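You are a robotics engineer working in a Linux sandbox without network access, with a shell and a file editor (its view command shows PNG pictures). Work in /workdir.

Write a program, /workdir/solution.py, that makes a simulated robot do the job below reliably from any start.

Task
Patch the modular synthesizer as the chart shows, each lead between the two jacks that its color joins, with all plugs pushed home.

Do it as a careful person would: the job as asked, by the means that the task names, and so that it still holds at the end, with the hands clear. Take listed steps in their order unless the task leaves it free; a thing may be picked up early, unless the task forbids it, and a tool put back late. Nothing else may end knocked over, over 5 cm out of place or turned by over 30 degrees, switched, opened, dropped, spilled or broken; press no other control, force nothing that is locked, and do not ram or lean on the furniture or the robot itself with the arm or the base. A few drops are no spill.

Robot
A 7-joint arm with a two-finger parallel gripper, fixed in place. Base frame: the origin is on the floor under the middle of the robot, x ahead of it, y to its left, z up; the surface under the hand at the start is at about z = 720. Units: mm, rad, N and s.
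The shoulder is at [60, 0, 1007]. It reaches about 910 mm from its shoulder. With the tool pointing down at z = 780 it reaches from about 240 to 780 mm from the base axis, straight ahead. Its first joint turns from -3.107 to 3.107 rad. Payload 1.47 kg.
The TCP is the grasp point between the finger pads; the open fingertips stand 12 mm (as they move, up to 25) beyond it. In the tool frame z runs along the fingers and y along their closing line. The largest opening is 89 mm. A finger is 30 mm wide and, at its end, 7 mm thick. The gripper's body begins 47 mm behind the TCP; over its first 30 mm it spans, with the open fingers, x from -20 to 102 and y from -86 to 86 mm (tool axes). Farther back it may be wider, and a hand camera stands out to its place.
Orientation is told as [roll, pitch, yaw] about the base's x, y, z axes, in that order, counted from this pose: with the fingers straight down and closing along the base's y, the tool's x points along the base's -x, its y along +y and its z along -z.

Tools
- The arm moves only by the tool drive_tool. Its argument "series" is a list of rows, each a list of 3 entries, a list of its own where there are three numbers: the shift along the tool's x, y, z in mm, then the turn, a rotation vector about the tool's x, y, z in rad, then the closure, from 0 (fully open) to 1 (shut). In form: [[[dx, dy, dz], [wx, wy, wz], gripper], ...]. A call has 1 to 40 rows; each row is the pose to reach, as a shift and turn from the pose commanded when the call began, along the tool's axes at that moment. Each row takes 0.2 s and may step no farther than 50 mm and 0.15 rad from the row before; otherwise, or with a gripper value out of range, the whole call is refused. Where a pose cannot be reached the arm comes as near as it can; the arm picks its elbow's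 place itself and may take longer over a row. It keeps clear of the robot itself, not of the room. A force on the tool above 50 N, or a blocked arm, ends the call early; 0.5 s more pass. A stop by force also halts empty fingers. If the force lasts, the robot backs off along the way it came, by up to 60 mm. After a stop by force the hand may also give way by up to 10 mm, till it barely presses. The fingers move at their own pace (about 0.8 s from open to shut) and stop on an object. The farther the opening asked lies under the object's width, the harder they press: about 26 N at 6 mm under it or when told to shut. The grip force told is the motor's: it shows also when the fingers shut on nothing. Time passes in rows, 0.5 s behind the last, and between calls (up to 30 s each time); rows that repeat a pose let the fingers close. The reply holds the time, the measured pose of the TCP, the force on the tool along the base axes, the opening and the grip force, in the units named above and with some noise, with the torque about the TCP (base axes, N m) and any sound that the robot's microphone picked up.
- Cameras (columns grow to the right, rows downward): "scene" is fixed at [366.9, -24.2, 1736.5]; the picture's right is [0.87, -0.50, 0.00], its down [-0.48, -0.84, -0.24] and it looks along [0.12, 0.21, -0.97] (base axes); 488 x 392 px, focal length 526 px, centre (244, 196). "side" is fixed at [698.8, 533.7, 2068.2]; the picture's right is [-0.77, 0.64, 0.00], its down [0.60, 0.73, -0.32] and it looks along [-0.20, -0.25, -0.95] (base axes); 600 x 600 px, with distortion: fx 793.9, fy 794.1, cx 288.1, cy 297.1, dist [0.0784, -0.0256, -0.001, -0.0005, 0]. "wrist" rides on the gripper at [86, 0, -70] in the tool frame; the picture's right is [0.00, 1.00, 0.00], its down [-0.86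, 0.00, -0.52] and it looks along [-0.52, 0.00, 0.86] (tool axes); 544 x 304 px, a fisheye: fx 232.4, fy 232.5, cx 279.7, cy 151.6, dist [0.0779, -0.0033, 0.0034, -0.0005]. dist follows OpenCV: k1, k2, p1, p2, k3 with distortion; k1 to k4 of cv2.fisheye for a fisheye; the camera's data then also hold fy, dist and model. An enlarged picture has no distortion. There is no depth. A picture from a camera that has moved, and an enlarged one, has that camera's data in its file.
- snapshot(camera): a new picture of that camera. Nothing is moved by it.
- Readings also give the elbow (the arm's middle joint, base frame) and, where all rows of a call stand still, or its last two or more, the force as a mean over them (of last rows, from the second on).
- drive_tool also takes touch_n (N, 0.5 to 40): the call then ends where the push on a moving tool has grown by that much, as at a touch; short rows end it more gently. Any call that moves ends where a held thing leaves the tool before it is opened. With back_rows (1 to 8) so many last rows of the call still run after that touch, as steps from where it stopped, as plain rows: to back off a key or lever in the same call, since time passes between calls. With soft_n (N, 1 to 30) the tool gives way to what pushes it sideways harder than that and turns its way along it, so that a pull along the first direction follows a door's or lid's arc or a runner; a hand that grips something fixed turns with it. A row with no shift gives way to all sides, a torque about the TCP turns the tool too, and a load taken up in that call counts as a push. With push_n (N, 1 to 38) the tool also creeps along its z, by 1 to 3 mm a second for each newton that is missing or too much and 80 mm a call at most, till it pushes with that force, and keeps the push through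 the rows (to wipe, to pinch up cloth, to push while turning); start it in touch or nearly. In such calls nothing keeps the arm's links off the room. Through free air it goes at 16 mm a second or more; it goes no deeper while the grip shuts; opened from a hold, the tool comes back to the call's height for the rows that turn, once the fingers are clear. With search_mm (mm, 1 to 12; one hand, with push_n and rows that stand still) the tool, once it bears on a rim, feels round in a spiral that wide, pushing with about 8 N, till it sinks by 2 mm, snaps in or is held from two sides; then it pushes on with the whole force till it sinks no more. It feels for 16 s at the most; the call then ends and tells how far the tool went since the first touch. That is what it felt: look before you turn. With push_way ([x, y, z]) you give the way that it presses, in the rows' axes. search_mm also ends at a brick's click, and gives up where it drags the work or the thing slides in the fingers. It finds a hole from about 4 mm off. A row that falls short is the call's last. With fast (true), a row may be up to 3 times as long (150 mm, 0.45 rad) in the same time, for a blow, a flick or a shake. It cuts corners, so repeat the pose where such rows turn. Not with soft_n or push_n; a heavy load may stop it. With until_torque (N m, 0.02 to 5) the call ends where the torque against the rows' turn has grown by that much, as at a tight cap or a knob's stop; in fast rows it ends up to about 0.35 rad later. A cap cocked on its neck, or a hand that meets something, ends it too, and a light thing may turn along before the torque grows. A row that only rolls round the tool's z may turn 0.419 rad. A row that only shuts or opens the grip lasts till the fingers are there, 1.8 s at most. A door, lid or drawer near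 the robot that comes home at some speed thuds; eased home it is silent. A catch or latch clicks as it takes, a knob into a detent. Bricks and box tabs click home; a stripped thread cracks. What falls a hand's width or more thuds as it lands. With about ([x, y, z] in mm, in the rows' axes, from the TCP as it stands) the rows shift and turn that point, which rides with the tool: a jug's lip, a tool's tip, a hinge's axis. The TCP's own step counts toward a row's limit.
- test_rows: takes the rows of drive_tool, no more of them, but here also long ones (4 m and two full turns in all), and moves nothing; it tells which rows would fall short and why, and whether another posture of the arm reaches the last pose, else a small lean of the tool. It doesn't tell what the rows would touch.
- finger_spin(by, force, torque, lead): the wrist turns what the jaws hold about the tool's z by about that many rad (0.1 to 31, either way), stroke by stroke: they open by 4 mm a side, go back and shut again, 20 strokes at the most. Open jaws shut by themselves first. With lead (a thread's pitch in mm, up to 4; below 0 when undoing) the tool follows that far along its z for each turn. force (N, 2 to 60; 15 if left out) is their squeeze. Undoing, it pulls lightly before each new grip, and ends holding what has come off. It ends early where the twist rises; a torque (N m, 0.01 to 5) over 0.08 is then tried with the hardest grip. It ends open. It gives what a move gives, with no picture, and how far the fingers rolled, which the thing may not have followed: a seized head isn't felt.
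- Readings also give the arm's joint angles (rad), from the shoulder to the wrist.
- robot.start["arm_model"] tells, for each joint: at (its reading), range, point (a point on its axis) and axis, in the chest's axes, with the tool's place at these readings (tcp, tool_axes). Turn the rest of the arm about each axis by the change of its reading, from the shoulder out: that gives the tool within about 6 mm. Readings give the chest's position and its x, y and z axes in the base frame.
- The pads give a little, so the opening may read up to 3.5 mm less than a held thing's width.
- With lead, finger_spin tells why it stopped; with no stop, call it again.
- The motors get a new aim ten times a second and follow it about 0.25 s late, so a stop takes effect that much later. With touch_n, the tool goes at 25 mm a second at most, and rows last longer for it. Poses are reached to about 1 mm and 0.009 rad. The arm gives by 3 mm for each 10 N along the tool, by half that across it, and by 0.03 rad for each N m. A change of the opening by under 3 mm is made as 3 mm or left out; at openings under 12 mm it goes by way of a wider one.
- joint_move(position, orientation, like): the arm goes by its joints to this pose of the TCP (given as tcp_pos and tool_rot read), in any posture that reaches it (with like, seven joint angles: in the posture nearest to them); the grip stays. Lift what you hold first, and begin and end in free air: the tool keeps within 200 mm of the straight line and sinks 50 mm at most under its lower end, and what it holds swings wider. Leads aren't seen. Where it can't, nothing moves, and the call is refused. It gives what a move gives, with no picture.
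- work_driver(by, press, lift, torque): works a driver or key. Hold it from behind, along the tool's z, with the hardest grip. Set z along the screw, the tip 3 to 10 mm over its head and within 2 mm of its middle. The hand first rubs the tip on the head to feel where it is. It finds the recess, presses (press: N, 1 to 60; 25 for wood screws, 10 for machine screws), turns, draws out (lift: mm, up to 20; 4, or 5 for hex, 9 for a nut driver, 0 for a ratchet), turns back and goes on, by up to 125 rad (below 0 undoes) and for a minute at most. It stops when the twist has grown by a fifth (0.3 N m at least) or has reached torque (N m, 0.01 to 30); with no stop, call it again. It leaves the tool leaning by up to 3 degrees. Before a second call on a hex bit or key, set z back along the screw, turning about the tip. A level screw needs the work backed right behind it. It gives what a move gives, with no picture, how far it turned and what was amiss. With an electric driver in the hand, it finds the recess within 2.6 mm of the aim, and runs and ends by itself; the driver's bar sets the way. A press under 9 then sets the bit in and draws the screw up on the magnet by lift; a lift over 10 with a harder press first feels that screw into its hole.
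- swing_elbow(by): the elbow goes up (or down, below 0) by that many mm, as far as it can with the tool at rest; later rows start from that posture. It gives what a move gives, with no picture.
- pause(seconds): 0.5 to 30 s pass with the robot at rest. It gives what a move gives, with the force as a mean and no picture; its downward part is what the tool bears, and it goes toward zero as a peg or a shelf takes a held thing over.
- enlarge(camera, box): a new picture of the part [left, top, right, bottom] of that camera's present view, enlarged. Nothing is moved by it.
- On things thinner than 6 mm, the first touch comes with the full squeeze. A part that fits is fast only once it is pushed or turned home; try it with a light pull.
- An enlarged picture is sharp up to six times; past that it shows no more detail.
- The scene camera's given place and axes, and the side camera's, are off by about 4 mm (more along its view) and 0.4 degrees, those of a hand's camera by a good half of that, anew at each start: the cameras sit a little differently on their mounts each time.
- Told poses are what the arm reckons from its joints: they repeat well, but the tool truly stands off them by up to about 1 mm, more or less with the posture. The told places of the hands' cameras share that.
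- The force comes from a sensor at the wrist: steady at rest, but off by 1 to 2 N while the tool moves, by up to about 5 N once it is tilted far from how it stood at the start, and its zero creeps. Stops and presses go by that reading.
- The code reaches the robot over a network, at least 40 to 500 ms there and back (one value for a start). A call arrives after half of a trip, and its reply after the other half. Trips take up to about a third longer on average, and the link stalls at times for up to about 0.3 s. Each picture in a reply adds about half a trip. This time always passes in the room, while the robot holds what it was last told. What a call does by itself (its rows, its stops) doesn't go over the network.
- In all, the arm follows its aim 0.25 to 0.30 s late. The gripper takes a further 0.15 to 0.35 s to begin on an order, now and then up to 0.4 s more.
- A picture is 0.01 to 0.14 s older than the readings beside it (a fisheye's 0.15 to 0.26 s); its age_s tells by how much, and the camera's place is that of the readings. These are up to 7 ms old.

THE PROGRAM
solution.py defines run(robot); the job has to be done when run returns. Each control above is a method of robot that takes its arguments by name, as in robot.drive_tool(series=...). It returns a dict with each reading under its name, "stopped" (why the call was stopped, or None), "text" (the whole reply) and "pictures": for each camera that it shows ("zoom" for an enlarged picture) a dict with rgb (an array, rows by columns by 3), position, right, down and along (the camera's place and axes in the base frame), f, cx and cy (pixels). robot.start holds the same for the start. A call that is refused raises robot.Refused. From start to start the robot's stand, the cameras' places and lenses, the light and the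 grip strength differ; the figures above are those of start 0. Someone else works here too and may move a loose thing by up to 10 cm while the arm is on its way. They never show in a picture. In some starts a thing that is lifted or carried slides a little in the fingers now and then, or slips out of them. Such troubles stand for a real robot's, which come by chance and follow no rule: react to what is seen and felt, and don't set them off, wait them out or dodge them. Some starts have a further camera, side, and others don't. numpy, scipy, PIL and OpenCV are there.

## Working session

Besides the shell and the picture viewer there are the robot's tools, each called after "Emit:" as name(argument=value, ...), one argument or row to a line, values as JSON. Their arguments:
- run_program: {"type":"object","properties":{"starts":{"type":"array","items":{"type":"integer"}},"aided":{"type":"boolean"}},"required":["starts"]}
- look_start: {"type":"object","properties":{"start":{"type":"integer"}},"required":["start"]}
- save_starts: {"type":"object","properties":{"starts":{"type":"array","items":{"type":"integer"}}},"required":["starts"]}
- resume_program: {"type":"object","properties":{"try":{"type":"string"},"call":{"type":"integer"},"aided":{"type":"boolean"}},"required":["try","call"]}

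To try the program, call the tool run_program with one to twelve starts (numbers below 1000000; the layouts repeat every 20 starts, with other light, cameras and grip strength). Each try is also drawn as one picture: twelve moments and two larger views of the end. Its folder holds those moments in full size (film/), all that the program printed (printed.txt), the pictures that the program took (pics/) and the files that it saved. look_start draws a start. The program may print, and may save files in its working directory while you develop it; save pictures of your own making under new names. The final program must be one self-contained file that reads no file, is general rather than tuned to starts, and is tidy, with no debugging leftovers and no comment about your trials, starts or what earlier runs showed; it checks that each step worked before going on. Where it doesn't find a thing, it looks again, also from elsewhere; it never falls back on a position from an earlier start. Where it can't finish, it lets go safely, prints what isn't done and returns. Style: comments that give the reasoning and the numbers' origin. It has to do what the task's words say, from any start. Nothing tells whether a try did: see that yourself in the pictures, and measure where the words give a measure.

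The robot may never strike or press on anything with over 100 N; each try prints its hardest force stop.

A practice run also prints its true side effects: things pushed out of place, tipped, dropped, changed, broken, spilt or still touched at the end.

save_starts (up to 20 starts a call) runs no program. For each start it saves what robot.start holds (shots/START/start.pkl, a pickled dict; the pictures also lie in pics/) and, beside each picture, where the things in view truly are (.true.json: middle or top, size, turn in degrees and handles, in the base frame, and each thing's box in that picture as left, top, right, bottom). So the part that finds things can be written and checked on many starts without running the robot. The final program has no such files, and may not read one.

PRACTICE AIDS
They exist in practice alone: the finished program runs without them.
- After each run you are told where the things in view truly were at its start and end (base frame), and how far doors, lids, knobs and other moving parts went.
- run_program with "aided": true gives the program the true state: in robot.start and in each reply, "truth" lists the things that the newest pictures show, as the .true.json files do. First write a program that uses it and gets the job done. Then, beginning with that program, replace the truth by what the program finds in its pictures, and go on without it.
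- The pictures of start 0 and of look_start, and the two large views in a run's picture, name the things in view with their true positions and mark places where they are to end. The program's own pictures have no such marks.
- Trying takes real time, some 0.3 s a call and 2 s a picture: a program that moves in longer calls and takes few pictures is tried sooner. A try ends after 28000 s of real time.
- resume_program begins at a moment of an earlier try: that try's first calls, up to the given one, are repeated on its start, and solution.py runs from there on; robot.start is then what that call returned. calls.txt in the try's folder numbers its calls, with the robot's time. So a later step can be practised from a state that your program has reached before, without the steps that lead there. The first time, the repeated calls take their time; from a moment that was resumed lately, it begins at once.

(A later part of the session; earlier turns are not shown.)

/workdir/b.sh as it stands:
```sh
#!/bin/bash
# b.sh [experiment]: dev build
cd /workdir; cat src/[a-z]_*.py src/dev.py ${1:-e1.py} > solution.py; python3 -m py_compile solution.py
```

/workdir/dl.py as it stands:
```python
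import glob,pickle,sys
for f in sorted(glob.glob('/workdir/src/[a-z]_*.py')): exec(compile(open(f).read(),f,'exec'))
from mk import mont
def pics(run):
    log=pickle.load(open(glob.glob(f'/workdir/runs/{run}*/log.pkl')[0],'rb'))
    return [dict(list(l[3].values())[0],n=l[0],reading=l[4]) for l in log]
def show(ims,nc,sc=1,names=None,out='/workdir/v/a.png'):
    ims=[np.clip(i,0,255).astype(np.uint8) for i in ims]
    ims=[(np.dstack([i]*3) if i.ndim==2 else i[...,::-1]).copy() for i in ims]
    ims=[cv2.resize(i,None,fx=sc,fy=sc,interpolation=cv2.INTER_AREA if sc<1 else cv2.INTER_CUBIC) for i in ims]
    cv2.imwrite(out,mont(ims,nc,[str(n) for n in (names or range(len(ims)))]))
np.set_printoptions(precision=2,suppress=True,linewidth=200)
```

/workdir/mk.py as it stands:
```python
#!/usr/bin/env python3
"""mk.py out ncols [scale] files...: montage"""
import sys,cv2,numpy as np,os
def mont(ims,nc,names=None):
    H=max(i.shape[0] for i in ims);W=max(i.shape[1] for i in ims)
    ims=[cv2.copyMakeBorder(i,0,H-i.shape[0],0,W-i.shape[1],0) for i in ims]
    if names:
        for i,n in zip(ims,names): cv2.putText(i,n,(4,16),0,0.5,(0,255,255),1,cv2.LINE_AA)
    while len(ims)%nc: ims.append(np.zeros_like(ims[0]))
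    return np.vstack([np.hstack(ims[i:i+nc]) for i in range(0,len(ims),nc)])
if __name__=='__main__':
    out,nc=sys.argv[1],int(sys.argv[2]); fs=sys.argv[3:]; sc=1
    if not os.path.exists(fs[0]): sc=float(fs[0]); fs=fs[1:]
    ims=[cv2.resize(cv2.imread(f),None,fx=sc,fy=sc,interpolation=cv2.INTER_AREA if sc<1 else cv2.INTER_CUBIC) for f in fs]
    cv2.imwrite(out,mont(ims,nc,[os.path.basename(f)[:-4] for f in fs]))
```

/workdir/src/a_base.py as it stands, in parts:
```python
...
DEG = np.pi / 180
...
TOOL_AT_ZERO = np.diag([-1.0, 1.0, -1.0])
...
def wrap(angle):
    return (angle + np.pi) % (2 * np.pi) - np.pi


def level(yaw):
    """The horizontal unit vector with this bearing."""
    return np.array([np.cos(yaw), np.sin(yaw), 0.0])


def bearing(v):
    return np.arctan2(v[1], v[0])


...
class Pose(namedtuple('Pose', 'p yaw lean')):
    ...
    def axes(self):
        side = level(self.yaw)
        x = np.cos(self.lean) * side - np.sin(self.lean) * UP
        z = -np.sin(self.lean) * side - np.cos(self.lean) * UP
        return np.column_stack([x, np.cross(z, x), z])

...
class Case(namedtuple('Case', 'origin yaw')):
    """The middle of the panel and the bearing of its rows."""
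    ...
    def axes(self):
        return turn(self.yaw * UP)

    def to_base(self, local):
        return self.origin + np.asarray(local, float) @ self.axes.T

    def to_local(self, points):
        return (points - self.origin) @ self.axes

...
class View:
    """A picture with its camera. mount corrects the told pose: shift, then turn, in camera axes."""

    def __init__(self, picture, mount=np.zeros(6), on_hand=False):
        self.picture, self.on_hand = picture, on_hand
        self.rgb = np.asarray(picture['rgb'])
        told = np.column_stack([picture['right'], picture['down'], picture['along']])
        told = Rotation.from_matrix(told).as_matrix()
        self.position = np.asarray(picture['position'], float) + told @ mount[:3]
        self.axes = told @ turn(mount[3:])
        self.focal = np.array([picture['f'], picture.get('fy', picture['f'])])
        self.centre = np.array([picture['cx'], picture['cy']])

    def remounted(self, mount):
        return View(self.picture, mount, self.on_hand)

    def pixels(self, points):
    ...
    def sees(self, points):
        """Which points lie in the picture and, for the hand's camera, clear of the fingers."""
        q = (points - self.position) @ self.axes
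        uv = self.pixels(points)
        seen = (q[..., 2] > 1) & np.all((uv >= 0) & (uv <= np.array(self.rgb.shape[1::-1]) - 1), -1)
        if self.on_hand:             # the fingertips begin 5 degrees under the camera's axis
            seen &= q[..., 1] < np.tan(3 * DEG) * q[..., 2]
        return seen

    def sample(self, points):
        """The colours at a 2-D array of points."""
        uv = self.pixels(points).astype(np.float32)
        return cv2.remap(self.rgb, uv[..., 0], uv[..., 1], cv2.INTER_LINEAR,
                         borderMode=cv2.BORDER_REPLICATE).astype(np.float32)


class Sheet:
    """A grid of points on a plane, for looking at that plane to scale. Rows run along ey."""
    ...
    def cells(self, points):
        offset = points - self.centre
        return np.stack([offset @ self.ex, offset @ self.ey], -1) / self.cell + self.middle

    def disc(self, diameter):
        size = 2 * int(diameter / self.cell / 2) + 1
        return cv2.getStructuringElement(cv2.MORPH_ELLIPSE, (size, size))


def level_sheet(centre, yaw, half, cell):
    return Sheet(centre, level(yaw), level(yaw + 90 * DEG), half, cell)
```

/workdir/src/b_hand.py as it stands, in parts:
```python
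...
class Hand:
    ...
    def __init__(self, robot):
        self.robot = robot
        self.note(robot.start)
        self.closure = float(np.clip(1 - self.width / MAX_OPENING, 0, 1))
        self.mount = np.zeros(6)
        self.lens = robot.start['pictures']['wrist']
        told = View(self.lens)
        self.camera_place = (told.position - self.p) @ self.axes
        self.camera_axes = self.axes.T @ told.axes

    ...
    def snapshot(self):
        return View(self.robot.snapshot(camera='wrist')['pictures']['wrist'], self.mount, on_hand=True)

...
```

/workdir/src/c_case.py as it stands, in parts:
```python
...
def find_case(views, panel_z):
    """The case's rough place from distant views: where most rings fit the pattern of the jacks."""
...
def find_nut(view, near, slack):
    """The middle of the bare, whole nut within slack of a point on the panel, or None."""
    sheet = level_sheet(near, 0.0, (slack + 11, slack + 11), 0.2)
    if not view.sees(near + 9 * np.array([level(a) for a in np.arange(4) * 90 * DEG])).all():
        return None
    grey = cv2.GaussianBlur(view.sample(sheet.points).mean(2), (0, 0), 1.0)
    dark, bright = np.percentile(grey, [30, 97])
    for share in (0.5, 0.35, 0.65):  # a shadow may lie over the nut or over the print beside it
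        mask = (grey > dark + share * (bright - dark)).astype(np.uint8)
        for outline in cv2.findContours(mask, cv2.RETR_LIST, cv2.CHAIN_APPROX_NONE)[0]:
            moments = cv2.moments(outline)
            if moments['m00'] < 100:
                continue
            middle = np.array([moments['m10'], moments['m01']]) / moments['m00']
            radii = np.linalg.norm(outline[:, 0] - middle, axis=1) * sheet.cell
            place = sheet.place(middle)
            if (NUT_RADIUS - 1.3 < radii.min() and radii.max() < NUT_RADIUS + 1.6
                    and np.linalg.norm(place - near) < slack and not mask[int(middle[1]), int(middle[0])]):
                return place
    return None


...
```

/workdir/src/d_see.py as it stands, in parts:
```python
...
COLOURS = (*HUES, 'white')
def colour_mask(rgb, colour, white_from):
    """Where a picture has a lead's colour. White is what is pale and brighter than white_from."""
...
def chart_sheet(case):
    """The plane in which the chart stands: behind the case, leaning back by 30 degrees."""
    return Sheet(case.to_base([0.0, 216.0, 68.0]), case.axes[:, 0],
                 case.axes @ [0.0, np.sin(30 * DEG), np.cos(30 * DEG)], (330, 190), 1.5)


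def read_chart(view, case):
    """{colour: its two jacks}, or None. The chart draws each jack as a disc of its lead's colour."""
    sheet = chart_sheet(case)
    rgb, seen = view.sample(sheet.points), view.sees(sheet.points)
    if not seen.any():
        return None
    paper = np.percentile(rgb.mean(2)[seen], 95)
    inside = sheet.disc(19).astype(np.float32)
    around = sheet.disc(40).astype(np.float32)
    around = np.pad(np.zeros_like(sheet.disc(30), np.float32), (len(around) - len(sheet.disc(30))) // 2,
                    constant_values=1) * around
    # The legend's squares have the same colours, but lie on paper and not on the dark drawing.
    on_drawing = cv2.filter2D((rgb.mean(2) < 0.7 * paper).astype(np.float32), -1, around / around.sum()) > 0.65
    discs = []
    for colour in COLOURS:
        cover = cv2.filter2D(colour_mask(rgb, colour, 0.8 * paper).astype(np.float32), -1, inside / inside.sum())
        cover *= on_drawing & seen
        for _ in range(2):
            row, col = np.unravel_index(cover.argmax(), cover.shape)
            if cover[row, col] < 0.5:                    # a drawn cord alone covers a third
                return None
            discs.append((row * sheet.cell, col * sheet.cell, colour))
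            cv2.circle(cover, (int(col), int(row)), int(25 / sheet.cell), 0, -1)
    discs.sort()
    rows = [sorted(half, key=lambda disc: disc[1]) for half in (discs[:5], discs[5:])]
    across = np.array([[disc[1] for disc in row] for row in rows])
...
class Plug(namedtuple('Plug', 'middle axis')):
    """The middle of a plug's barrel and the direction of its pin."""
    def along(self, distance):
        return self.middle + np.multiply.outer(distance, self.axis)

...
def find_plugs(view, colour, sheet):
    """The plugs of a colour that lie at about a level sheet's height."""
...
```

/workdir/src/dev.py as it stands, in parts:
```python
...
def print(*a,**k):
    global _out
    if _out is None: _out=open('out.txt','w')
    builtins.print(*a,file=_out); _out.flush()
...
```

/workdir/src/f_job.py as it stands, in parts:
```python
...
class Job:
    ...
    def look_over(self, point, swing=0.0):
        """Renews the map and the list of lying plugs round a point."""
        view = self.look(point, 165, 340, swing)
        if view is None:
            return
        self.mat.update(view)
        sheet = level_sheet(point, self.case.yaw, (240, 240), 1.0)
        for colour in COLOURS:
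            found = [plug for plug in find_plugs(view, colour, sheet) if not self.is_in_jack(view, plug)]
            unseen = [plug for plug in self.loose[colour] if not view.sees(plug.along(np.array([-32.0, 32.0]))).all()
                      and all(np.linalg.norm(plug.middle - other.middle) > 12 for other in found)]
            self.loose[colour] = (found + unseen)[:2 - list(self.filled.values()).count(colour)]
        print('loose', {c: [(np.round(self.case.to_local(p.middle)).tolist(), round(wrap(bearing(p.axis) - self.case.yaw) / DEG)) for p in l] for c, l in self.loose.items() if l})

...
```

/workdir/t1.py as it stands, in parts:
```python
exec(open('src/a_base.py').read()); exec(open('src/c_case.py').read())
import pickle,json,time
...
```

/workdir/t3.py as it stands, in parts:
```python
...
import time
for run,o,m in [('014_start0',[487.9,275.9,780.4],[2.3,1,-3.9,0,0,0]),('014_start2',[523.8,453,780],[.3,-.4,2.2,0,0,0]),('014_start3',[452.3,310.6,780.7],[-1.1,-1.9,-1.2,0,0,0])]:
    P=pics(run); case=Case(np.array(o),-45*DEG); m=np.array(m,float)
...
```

View /workdir/v/a.png

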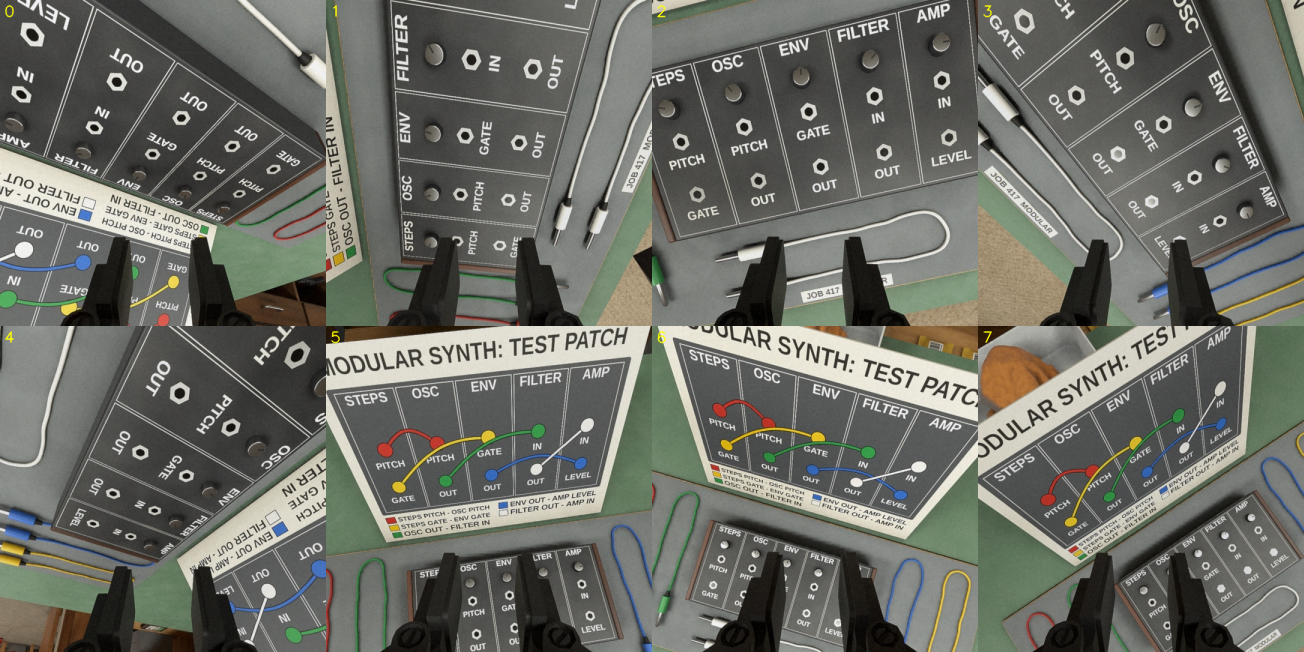

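```bash
cd /workdir; python3 - <<'EOF'
from dl import *
P=pics('015'); c,m=pickle.load(open('runs/015_start0/cal.pkl','rb')); case=Case(*c)
ims=[]
for k in (5,6,7):
    v=View(P[k],m,True); sh=chart_sheet(case); rgb=v.sample(sh.points); seen=v.sees(sh.points)
    ims.append((rgb*seen[...,None])[::-1])
    paper=np.percentile(rgb.mean(2)[seen],95)
    o=np.zeros_like(rgb)
    for col,cc in zip(COLOURS,[(255,0,0),(255,255,0),(0,255,0),(0,0,255),(255,255,255)]): o[colour_mask(rgb,col,.8*paper)>0]=cc
    ims.append(o[::-1])
show(ims,2,1.2)
EOF
```

```text
(no output)
```

View /workdir/v/a.png

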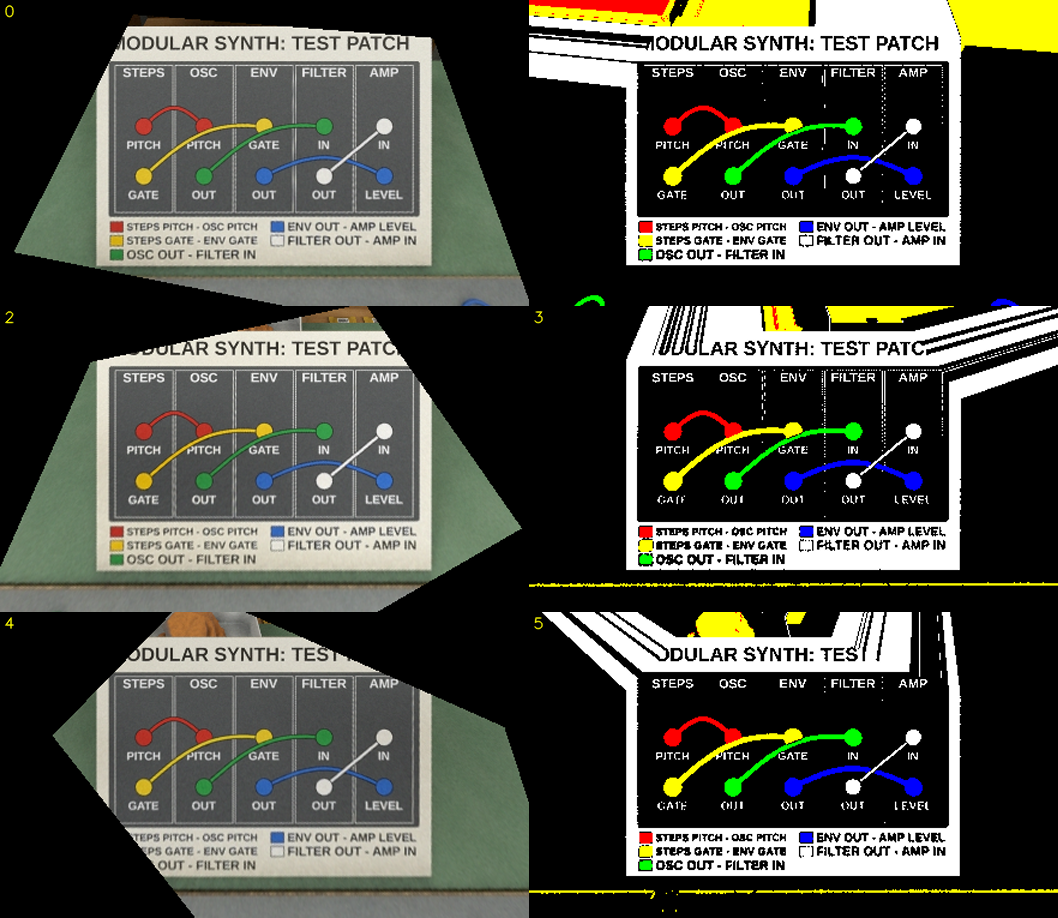

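```bash
cd /workdir; python3 - <<'EOF'
s=open('src/d_see.py').read()
i=s.index("    inside = sheet.disc(19)"); j=s.index("        for _ in range(2):")
s=s[:i]+'''
    def share(mask, inner, outer):
        """How much of the ring between two radii round each cell the mask covers."""
        reach = int(outer / sheet.cell)
        radius = sheet.cell * np.hypot(*np.mgrid[-reach:reach + 1, -reach:reach + 1])
        ring = ((radius >= inner) & (radius <= outer)).astype(np.float32)
        return cv2.filter2D(mask.astype(np.float32), -1, ring / ring.sum())

    # The discs are 22 mm wide, on dark grey; the legend's squares and the room are not.
    dark_grey = seen & (rgb.max(2) < 0.7 * paper) & (np.ptp(rgb, axis=2) < 0.2 * rgb.max(2))
    on_drawing = share(dark_grey, 14, 19) > 0.55
    discs = []
    for colour in COLOURS:
        cover = share(colour_mask(rgb, colour, 0.8 * paper) & seen, 0, 9.5) * on_drawing
'''+s[j:]
open('src/d_see.py','w').write(s)
EOF
python3 - <<'EOF'
from dl import *
P=pics('015'); c,m=pickle.load(open('runs/015_start0/cal.pkl','rb')); case=Case(*c)
for k in (5,6,7): print(read_chart(View(P[k],m,True),case))
ref=read_chart(View(P[5],m,True),case)
for n in range(20):
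    S=pickle.load(open(f'shots/{n}/start.pkl','rb'))['pictures']; case=find_case([View(S['wrist'])],780)
    print(n,[{None:'-',True:'ok',False:'WRONG'}[(lambda r:r and r==ref)(read_chart(View(p),case))] for p in S.values()],end='; ')
EOF
./b.sh
```

```text
{'red': [(0, 1), (1, 1)], 'yellow': [(0, 0), (2, 1)], 'green': [(1, 0), (3, 1)], 'blue': [(2, 0), (4, 0)], 'white': [(3, 0), (4, 1)]}
{'red': [(0, 1), (1, 1)], 'yellow': [(0, 0), (2, 1)], 'green': [(1, 0), (3, 1)], 'blue': [(2, 0), (4, 0)], 'white': [(3, 0), (4, 1)]}
{'red': [(0, 1), (1, 1)], 'yellow': [(0, 0), (2, 1)], 'green': [(1, 0), (3, 1)], 'blue': [(2, 0), (4, 0)], 'white': [(3, 0), (4, 1)]}
0 ['ok', '-', '-']; 1 ['ok', '-', '-']; 2 ['-', '-', 'ok']; 3 ['ok', '-', '-']; 4 ['ok', '-', 'ok']; 5 ['ok', '-', '-']; 6 ['ok', '-', '-']; 7 ['-', '-', 'ok']; 8 ['ok', '-', '-']; 9 ['ok', '-', 'ok']; 10 ['ok', '-', 'ok']; 11 ['-', '-', 'ok']; 12 ['ok', '-', '-']; 13 ['ok', '-', '-']; 14 ['-', '-', '-']; 15 ['ok', '-', '-']; 16 ['ok', '-', 'ok']; 17 ['ok', '-', '-']; 18 ['ok', '-', '-']; 19 ['ok', '-', '-']; 
```

Emit:
run_program(
  starts=[0],
)

```text
start 0: the program ran to its end; ended at 52 s after 38 calls; force stops 0; side effects: none; picture: runs/016_start0/film.png
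truly, at the start (base frame, mm): red patch lead middle [268.0, 522.0, 732.0]; red patch plug middle [154.0, 441.0, 737.0], turned -45.0 degrees; red patch plug middle [186.0, 409.0, 737.0], turned -45.0 degrees; yellow patch lead middle [734.0, 56.0, 732.0]; yellow patch plug middle [621.0, -26.0, 737.0], turned -45.0 degrees; yellow patch plug middle [653.0, -58.0, 737.0], turned -45.0 degrees; green patch lead middle [335.0, 455.0, 732.0]; green patch plug middle [222.0, 374.0, 737.0], turned -45.0 degrees; green patch plug middle [254.0, 342.0, 737.0], turned -45.0 degrees; blue patch lead middle [667.0, 123.0, 732.0]; blue patch plug middle [554.0, 41.0, 737.0], turned -45.0 degrees; blue patch plug middle [586.0, 10.0, 737.0], turned -45.0 degrees; white patch lead middle [415.0, 156.0, 732.0]; white patch plug middle [302.0, 237.0, 737.0], turned -145.0 degrees; white patch plug middle [334.0, 269.0, 737.0], turned 62.0 degrees; modular synthesizer case middle [488.0, 276.0, 759.0], turned -45.0 degrees
truly, at the end (base frame, mm): red patch lead middle [268.0, 522.0, 732.0]; red patch plug middle [154.0, 441.0, 737.0], turned -45.0 degrees; red patch plug middle [186.0, 409.0, 737.0], turned -45.0 degrees; yellow patch lead middle [734.0, 56.0, 732.0]; yellow patch plug middle [621.0, -26.0, 737.0], turned -45.0 degrees; yellow patch plug middle [653.0, -58.0, 737.0], turned -45.0 degrees; green patch lead middle [335.0, 455.0, 732.0]; green patch plug middle [222.0, 374.0, 737.0], turned -45.0 degrees; green patch plug middle [254.0, 342.0, 737.0], turned -45.0 degrees; blue patch lead middle [667.0, 123.0, 732.0]; blue patch plug middle [554.0, 41.0, 737.0], turned -45.0 degrees; blue patch plug middle [586.0, 10.0, 737.0], turned -45.0 degrees; white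 patch lead middle [415.0, 156.0, 732.0]; white patch plug middle [302.0, 237.0, 737.0], turned -145.0 degrees; white patch plug middle [334.0, 269.0, 737.0], turned 62.0 degrees; modular job board middle [467.0, 255.0, 725.0], turned -45.0 degrees
ld = self.grasp(colour, plug, leaning_grasp)
  File "solution.py", line 839, in grasp
    plug = self.close_look(colour, plug)
  File "solution.py", line 828, in close_look
    raise Trouble(f'the {colour} plug is no longer where it lay')
<run_path>.Trouble: the white plug is no longer where it lay
```

```bash
cd /workdir; cut -c1-260 runs/016_start0/out.txt | sed -n '24,46p'; python3 - <<'EOF'
from dl import *
P=pics('016'); show([p['rgb'] for p in P[6:]],5,.58)
EOF
```

```text
   #23 enlarge pic5 look
   #24 test None
   #25 move n=10  t=37.5 p=[-247.  -140.3  206.3] F=[ 0.  -0.1 -0.7] w=28.5 q=[ 0.7 -0.6  0.4  2.5  0.3  0.9 -0.2]  
   #26 enlarge pic6 look
loose {'red': [([-307.0, -110.0, -47.0], -90), ([-353.0, -110.0, -46.0], -90)], 'green': [([-211.0, -110.0, -48.0], -90), ([-257.0, -110.0, -47.0], -90)], 'white': [([-92.0, -114.0, -46.0], -179)]}
   #27 test None
   #28 move n=15  t=41.6 p=[ 226.9 -126.2  206.2] F=[ 1.  -0.3 -0.3] w=28.5 q=[ 0.  -0.1  0.   2.2  0.   0.8 -0. ]  
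   #29 enlarge pic7 look
loose {'red': [([-307.0, -110.0, -47.0], -90), ([-353.0, -110.0, -46.0], -90)], 'yellow': [([353.0, -108.0, -47.0], -90), ([307.0, -109.0, -46.0], -90)], 'green': [([-211.0, -110.0, -48.0], -90), ([-257.0, -110.0, -47.0], -90)], 'blue': [([257.0, -109.0, -47.0
   #30 test None
   #31 move n=10  t=44.7 p=[ -18.5 -202.5  207.1] F=[-0.1  0.4 -0.6] w=28.5 q=[ 0.3 -0.8  0.1  2.7  0.2  1.  -0.1]  
   #32 enlarge pic8 look
loose {'red': [([-307.0, -110.0, -47.0], -90), ([-353.0, -110.0, -46.0], -90)], 'yellow': [([353.0, -108.0, -47.0], -90), ([307.0, -109.0, -46.0], -90)], 'green': [([-211.0, -110.0, -48.0], -90), ([-257.0, -110.0, -47.0], -90)], 'blue': [([257.0, -109.0, -47.0
   #33 test None
   #34 move n=6  t=46.9 p=[ -99.3 -200.7  199.9] F=[-0.2  0.3 -0.5] w=28.5 q=[ 0.5 -0.9  0.2  2.8  0.2  1.  -0.2]  
   #35 enlarge pic9 look
loose {'red': [([-307.0, -110.0, -47.0], -90), ([-353.0, -110.0, -46.0], -90)], 'yellow': [([353.0, -108.0, -47.0], -90), ([307.0, -109.0, -46.0], -90)], 'green': [([-214.0, -109.0, -48.0], -89)], 'blue': [([257.0, -109.0, -47.0], -90), ([211.0, -109.0, -47.0]
===== white (3, 0)
   #36 test None
   #37 move n=20  t=52.1 p=[ -75.3 -158.2   24.3] F=[ 0.5  0.1 -0.5] w=28.5 q=[ 2.2 -0.8 -2.   2.4  0.2  1.  -2.3]  
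   #38 enlarge pic10 close_look
Traceback (most recent call last):
  File "solution.py", line 1024, in run
```

View /workdir/v/a.png

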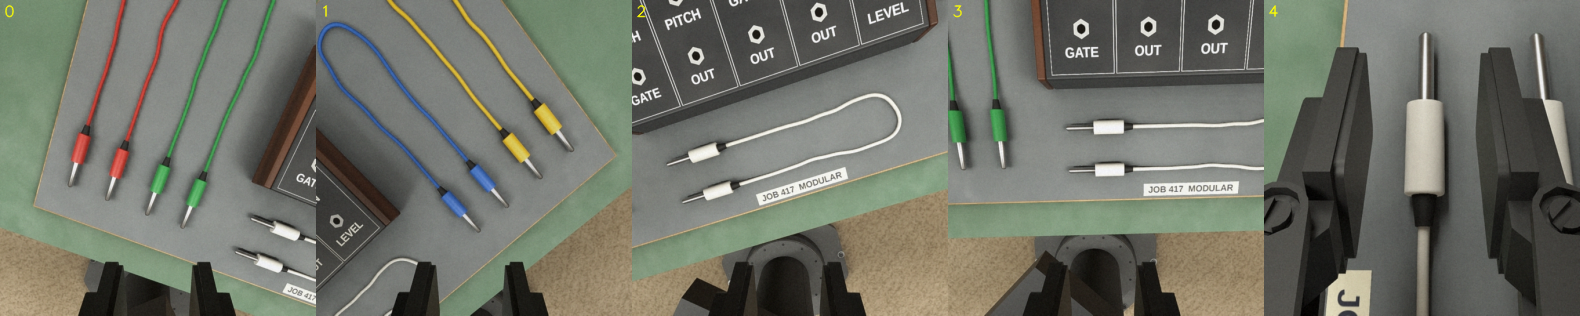

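```bash
cd /workdir; python3 - <<'EOF'
s=open('src/a_base.py').read()
s=s.replace('''    """A picture with its camera. mount corrects the told pose: shift, then turn, in camera axes."""

    def __init__(self, picture, mount=np.zeros(6), on_hand=False):
        self.picture, self.on_hand = picture, on_hand''','''    """A picture with its camera.

    For the hand's camera, mount corrects the told pose (shift, then turn, in the camera's
    axes) and opening is that of the jaws, which stand in its picture.
    """

    def __init__(self, picture, mount=np.zeros(6), opening=None):
        self.picture, self.opening = picture, opening''')
s=s.replace("return View(self.picture, mount, self.on_hand)","return View(self.picture, mount, self.opening)")
s=s.replace('''        if self.on_hand:             # the fingertips begin 5 degrees under the camera's axis
            seen &= q[..., 1] < np.tan(3 * DEG) * q[..., 2]
        return seen
''','''        if self.opening is not None:
            # The fingers begin 5 degrees under the camera's axis and reach to 140 mm from it.
            across, down = q[..., 0] / np.linalg.norm(q, axis=-1), np.arctan2(q[..., 1], q[..., 2])
            seen &= (down < 3 * DEG) | ((np.abs(across) < self.opening / 2 / 140) & (down < 30 * DEG))
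        return seen

    def sees_round(self, point, radius):
        return self.sees(point + radius * np.array([level(a) for a in np.arange(8) * 45 * DEG])).all()
''')
open('src/a_base.py','w').write(s)
s=open('src/b_hand.py').read()
s=s.replace("on_hand=True","self.width")
open('src/b_hand.py','w').write(s)
s=open('src/c_case.py').read()
s=s.replace("view.sees(near + 9 * np.array([level(a) for a in np.arange(4) * 90 * DEG])).all()","view.sees_round(near, 9)")
open('src/c_case.py','w').write(s)
s=open('src/f_job.py').read()
s=s.replace("view.sees(plug.along(np.array([-32.0, 32.0]))).all()","view.sees_round(plug.middle, 32)")
s=s.replace("""print('loose', {c: [(np.round(self.case.to_local(p.middle)).tolist(), round(wrap(bearing(p.axis) - self.case.yaw) / DEG)) for p in l] for c, l in self.loose.items() if l})""","""print('loose', *[f"{c[0]}({','.join(str(int(v)) for v in self.case.to_local(p.middle))};{round(wrap(bearing(p.axis) - self.case.yaw) / DEG)})" for c, l in self.loose.items() for p in l])""")
open('src/f_job.py','w').write(s)
s=open('dl.py').read()
s+='''
def load(run):
    d=glob.glob(f'/workdir/runs/{run}*')[0]
    c,m=pickle.load(open(d+'/cal.pkl','rb'))
    P=pics(run)
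    return Case(*c),[View(p,m,p['reading']['grip_width']) for p in P]
def tool(v):
    r=v.picture['reading']; return np.array(r['tcp_pos']),Rotation.from_euler('xyz',r['tool_rot']).as_matrix()@TOOL_AT_ZERO
'''
open('dl.py','w').write(s)
EOF
python3 - <<'EOF'
from dl import *
case,V=load('016'); p=Plug(case.to_base([-94,-159,-43]),level(case.yaw+np.pi))
print([case.to_local(q.middle) for q in find_plugs(V[10],'white',level_sheet(p.middle,bearing(p.axis),(60,45),.5))])
EOF
./b.sh
```

```text
[array([ -93.3 , -157.82,  -44.79])]
```

Emit:
run_program(
  starts=[0],
)

```text
start 0: the program ran to its end; ended at 101 s after 69 calls; force stops 1, the hardest at 50 N; side effects: ps case is still touched; picture: runs/017_start0/film.png
truly, at the start (base frame, mm): red patch lead middle [268.0, 522.0, 732.0]; red patch plug middle [154.0, 441.0, 737.0], turned -45.0 degrees; red patch plug middle [186.0, 409.0, 737.0], turned -45.0 degrees; yellow patch lead middle [734.0, 56.0, 732.0]; yellow patch plug middle [621.0, -26.0, 737.0], turned -45.0 degrees; yellow patch plug middle [653.0, -58.0, 737.0], turned -45.0 degrees; green patch lead middle [335.0, 455.0, 732.0]; green patch plug middle [222.0, 374.0, 737.0], turned -45.0 degrees; green patch plug middle [254.0, 342.0, 737.0], turned -45.0 degrees; blue patch lead middle [667.0, 123.0, 732.0]; blue patch plug middle [554.0, 41.0, 737.0], turned -45.0 degrees; blue patch plug middle [586.0, 10.0, 737.0], turned -45.0 degrees; white patch lead middle [415.0, 156.0, 732.0]; white patch plug middle [302.0, 237.0, 737.0], turned -145.0 degrees; white patch plug middle [334.0, 269.0, 737.0], turned 62.0 degrees; modular synthesizer case middle [488.0, 276.0, 759.0], turned -45.0 degrees
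truly, at the end (base frame, mm): red patch lead middle [268.0, 522.0, 732.0]; red patch plug middle [154.0, 441.0, 737.0], turned -45.0 degrees; red patch plug middle [186.0, 409.0, 737.0], turned -45.0 degrees; yellow patch lead middle [734.0, 55.0, 732.0]; yellow patch plug middle [621.0, -26.0, 737.0], turned -45.0 degrees; yellow patch plug middle [653.0, -58.0, 737.0], turned -45.0 degrees; green patch lead middle [335.0, 455.0, 732.0]; green patch plug middle [222.0, 374.0, 737.0], turned -45.0 degrees; green patch plug middle [254.0, 342.0, 737.0], turned -45.0 degrees; blue patch lead middle [667.0, 123.0, 732.0]; blue patch plug middle [554.0, 41.0, 737.0], turned -45.0 degrees; blue patch plug middle [586.0, 10.0, 737.0], turned -45.0 degrees; white patch lead middle [490.0, 177.0, 772.0]; white patch plug middle [504.0, 210.0, 786.0], turned -9.0 degrees; white patch plug middle [344.0, 279.0, 737.0], turned -125.0 degrees; modular job board middle [467.0, 255.0, 725.0], turned -45.0 degrees
^^^^^^^^^^^^^^^^^
  File "solution.py", line 286, in move
    raise Trouble(f'a move was stopped ({stopped})')
<run_path>.Trouble: a move was stopped (stopped in row 4: the force on the tool passed its limit at 50 N (the readings are from after the stop); the commanded pose is now the measured one)
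```

```bash
cd /workdir; cut -c1-200 runs/017_start0/out.txt | sed -n '/=====/,/Traceback/p'; python3 - <<'EOF'
from dl import *
P=pics('017'); show([p['rgb'] for p in P[11:]],4,.7)
EOF
```

```text
===== white (3, 0)
   #36 test None
   #37 move n=20  t=51.6 p=[ -75.8 -158.1   24.9] F=[ 0.6  0.1 -0.5] w=28.5 q=[ 2.2 -0.8 -2.   2.4  0.2  1.  -2.3]  
   #38 enlarge pic10 close_look
close [ -93.2 -157.9  -44.4] -179.9 4.1
   #39 move n=5  t=53.3 p=[ -74.6 -158.   -17.4] F=[ 0.3  0.2 -0.8] w=28.5 q=[ 2.3 -0.8 -2.2  2.4  0.2  0.9 -2.3]  
   #40 shift n=12 {'touch_n': 2.5} t=56.0 p=[ -74.4 -158.5  -25. ] F=[ 0.5  0.  -0.2] w=28.5 q=[ 2.3 -0.9 -2.2  2.3  0.2  0.9 -2.3]  stopped in row 10: the force on the tool changed by as much as was 
ground -0.5
   #41 shift n=2  t=57.0 p=[ -74.7 -158.2  -24.1] F=[ 0.4 -0.2 -0.7] w=28.5 q=[ 2.3 -0.9 -2.2  2.3  0.2  0.9 -2.3]  
   #42 shift n=3  t=58.8 p=[ -74.8 -158.   -24.1] F=[ 0.6 -0.2 -0.7] w=14.1 q=[ 2.3 -0.9 -2.2  2.3  0.2  0.9 -2.3]  
   #43 enlarge pic11 insert
   #44 shift n=3  t=60.1 p=[ -74.9 -158.    16. ] F=[ 0.4 -0.2 -0.9] w=14.1 q=[ 2.2 -0.8 -2.1  2.4  0.2  1.  -2.3]  
   #45 enlarge pic12 insert
   #46 test None
held Plug(middle=array([-7.64,  0.  , 25.43]), axis=array([0.5 , 0.  , 0.86])) yaw -150
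   #47 move n=18  t=64.4 p=[ 41.3 -45.5 158.8] F=[ 0.3  0.3 -1.1] w=14.1 q=[ 1.2 -0.2 -0.6  2.4 -0.8  0.7 -1.7]  
   #48 enlarge pic13 insert
   #49 move n=5  t=66.1 p=[ 42.  -46.1  94.2] F=[-0.2  0.1 -0.7] w=14.1 q=[ 1.1  0.  -0.6  2.4 -0.9  0.5 -1.6]  
   #50 enlarge pic14 insert
nut [0.46 0.47 0.  ]
   #51 move n=4  t=67.6 p=[ 41.4 -44.9  69.2] F=[ 0.1  0.2 -0.8] w=14.1 q=[ 1.1  0.1 -0.6  2.4 -0.9  0.4 -1.5]  
   #52 shift n=17 {'touch_n': 3.0} t=71.8 p=[ 41.5 -45.   53.9] F=[ 1.3 -0.6 -1.1] w=14.1 q=[ 1.1  0.1 -0.6  2.4 -1.   0.4 -1.5]  stopped in row 17: the force on the tool changed by as much as was ask
tip [ -0.2   0.5 -10.3]
   #53 shift n=11 {'touch_n': 8.0} t=73.5 p=[ 41.2 -44.6  52.3] F=[ 0.8 -0.2 -1.9] w=14.1 q=[ 1.1  0.1 -0.6  2.4 -1.   0.4 -1.5]  stopped in row 6: the force on the tool changed by as much as was aske
tip [ -0.4   0.1 -11.8]
   #54 shift n=3  t=75.1 p=[ 41.2 -44.6  52.3] F=[ 0.4  0.1 -1.1] w=23.6 q=[ 1.1  0.1 -0.6  2.4 -1.   0.4 -1.5]  
   #55 move n=6  t=76.9 p=[ 58.3 -35.   80.1] F=[ 0.2 -0.4 -0.6] w=23.6 q=[ 0.8  0.2 -0.4  2.1  0.1  0.8 -2.5]  
   #56 shift n=3  t=78.5 p=[ 58.3 -35.   80. ] F=[ 0.2 -0.3 -0.7] w=6.5 q=[ 0.8  0.2 -0.4  2.1  0.1  0.8 -2.5]  
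   #57 shift n=16 {'push_n': 22, 'soft_n': 1} t=82.3 p=[ 57.2 -35.9  63.5] F=[-1.4 -0.9 15.9] w=6.1 q=[ 0.8  0.2 -0.4  2.1  0.1  0.8 -2.5] snap 
push 22 6.5 snap
   #58 shift n=9 {'push_n': 2, 'soft_n': 1} t=84.7 p=[ 57.  -36.4  63.6] F=[2.5 1.  3.9] w=6.1 q=[ 0.8  0.2 -0.4  2.1  0.1  0.8 -2.5]  
   #59 shift n=3  t=86.3 p=[ 56.4 -37.4  61.6] F=[0.6 0.  0. ] w=23.9 q=[ 0.8  0.2 -0.4  2.1  0.1  0.8 -2.5]  
   #60 shift n=5  t=87.9 p=[ 57.  -38.2 131.3] F=[ 0.6  0.1 -0.4] w=23.9 q=[ 0.8  0.1 -0.4  2.1  0.1  1.  -2.5]  
   #61 shift n=3  t=89.3 p=[ 57.  -38.3 131.3] F=[ 0.6  0.1 -0.4] w=28.1 q=[ 0.8  0.1 -0.4  2.1  0.1  1.  -2.5]  
   #62 test None
   #63 move n=21  t=94.2 p=[ -95.8 -178.8  208.2] F=[ 0.7  0.1 -0.9] w=28.1 q=[ 0.6 -0.8  0.1  2.7  0.1  1.  -0.1]  
   #64 enlarge pic15 look
loose r(-306,-109,-46;-90) r(-352,-109,-46;-90) y(352,-108,-47;-90) y(307,-108,-46;-90) g(-212,-109,-44;-90) g(-257,-109,-44;-90) b(256,-108,-47;-90) b(211,-108,-47;-90) w(-93,-97,-43;-170)
===== white (4, 1)
   #65 test None
   #66 test None
stage [  34. -129.  -43.] 135
   #67 move n=20  t=99.5 p=[-93.4 -97.5  24.8] F=[ 0.3  0.5 -0.2] w=28.1 q=[ 0.9  0.1 -0.2  2.5  0.   0.6 -1.8]  
   #68 enlarge pic16 close_look
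close [-93.5 -97.  -43.1] -170.3 -1.3
   #69 move n=5  t=101.0 p=[-95.5 -84.9  10.9] F=[-0.8 -0.9  2.3] w=29.6 q=[ 0.9  0.1 -0.2  2.5  0.   0.5 -1.8]  stopped in row 4: the force on the tool passed its limit at 50 N (the 
Traceback (most recent call last):
```

View /workdir/v/a.png

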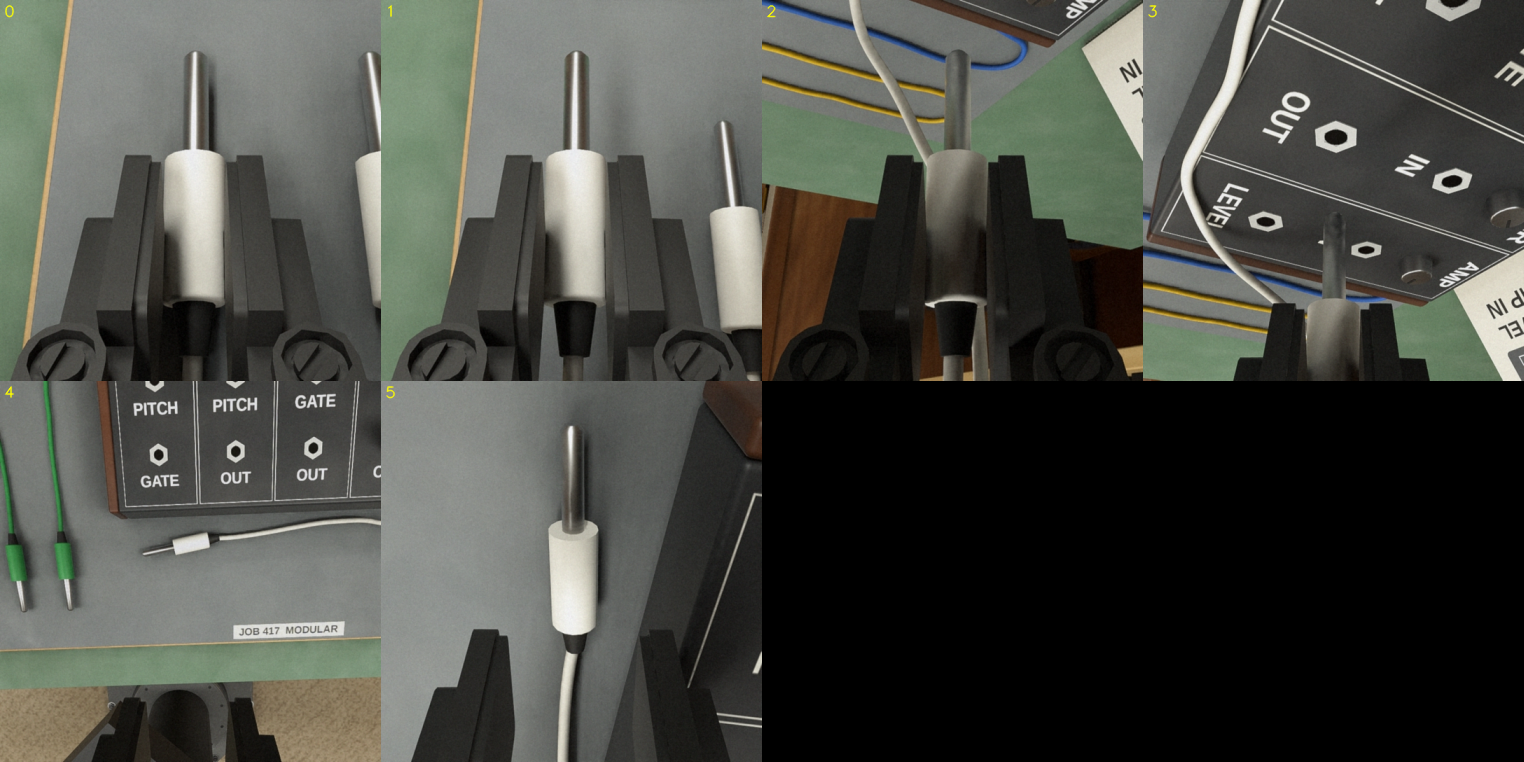

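View /workdir/runs/017_start0/film.png

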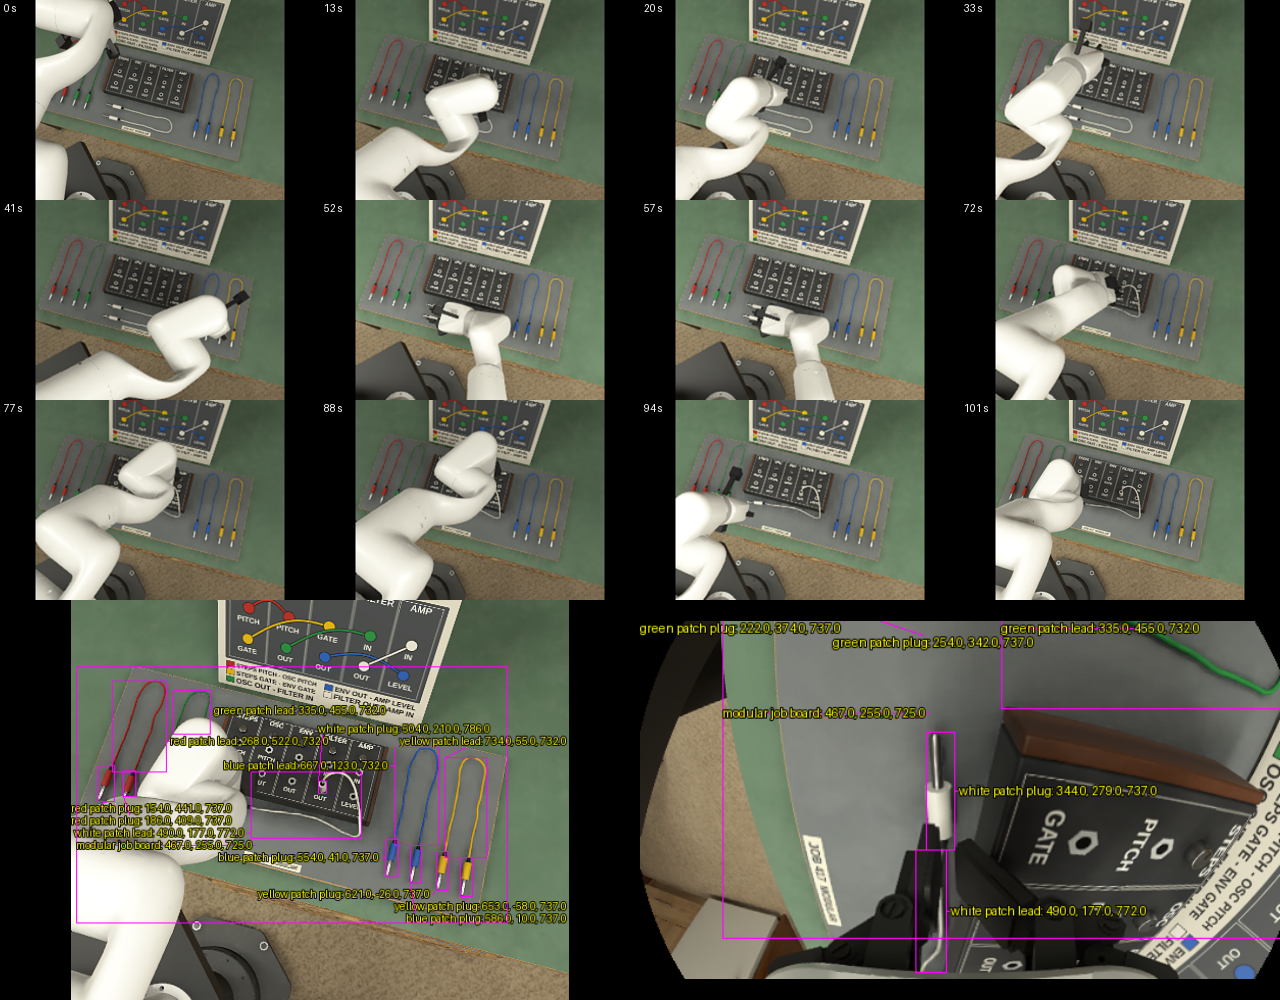

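```bash
cd /workdir; python3 - <<'EOF'
from dl import *
case,V=load('017')
ims=[]
for k in (5,11):
    v=V[k]; p,R=tool(v)
    sh=Sheet(p+R@[15,0,-15],R[:,1],-R[:,2],(70,50),0.2)
    im=v.sample(sh.points)
    for z in range(-60,31,10):
        r=int(sh.cells(p+R@[15,0,z])[1]); cv2.line(im,(0,r),(700,r),(255,255,0),1); cv2.putText(im,str(z),(2,r-2),0,.4,(255,255,0))
    for y in range(-60,61,10):
        c=int(sh.cells(p+R@[15,y,0])[0]); cv2.line(im,(c,0),(c,500),(0,255,255),1); cv2.putText(im,str(y),(c+2,12),0,.4,(0,255,255))
    ims.append(255*(im/255)**.6)
show(ims,2,1)
EOF
```

```text
(no output)
```

View /workdir/v/a.png

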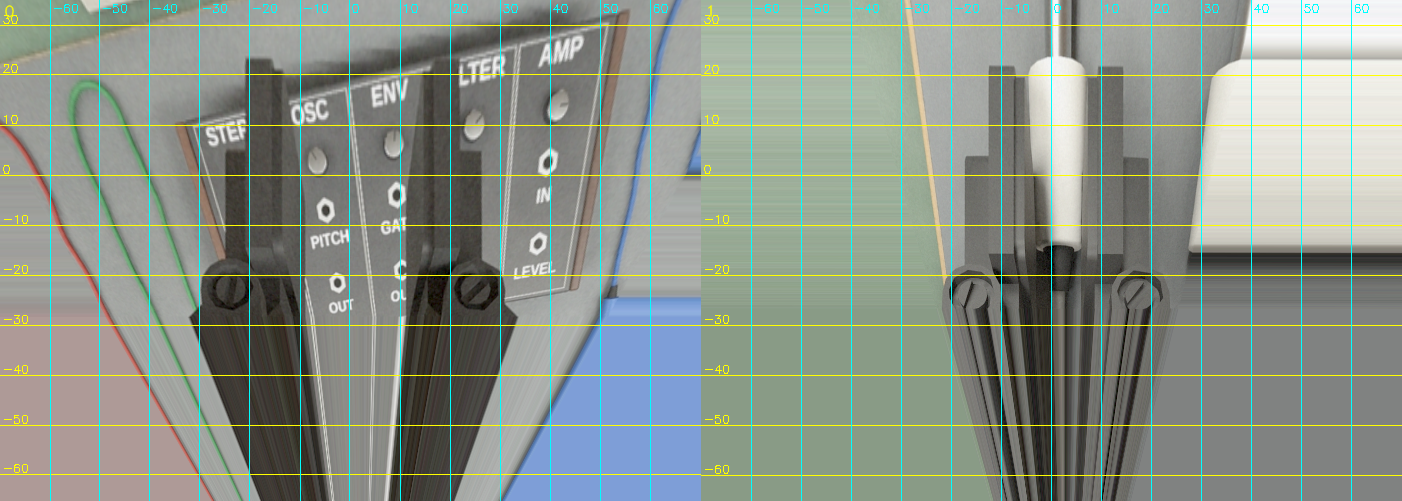

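```bash
cd /workdir; python3 - <<'EOF'
from dl import *
P=pics('014_start2'); m=np.array([.3,-.4,2.2,0,0,0])
ims=[]
v=View(P[10],m,28); p,R=tool(v)
for x in (15,):
    sh=Sheet(p+R@[x,0,-25],R[:,1],-R[:,2],(80,55),0.2)
    im=v.sample(sh.points)
    for z in range(-70,31,10):
        r=int(sh.cells(p+R@[x,0,z])[1]); cv2.line(im,(0,r),(800,r),(255,255,0),1); cv2.putText(im,str(z),(2,r-2),0,.4,(255,255,0))
    for y in range(-70,71,10):
        c=int(sh.cells(p+R@[x,y,0])[0]); cv2.line(im,(c,0),(c,550),(0,255,255),1); cv2.putText(im,str(y),(c+2,12),0,.4,(0,255,255))
    ims.append(255*(im/255)**.6)
ims.append(cv2.resize(v.rgb[120:,150:410],None,fx=2.9,fy=2.9))
show(ims,2,.85)
EOF
```

```text
(no output)
```

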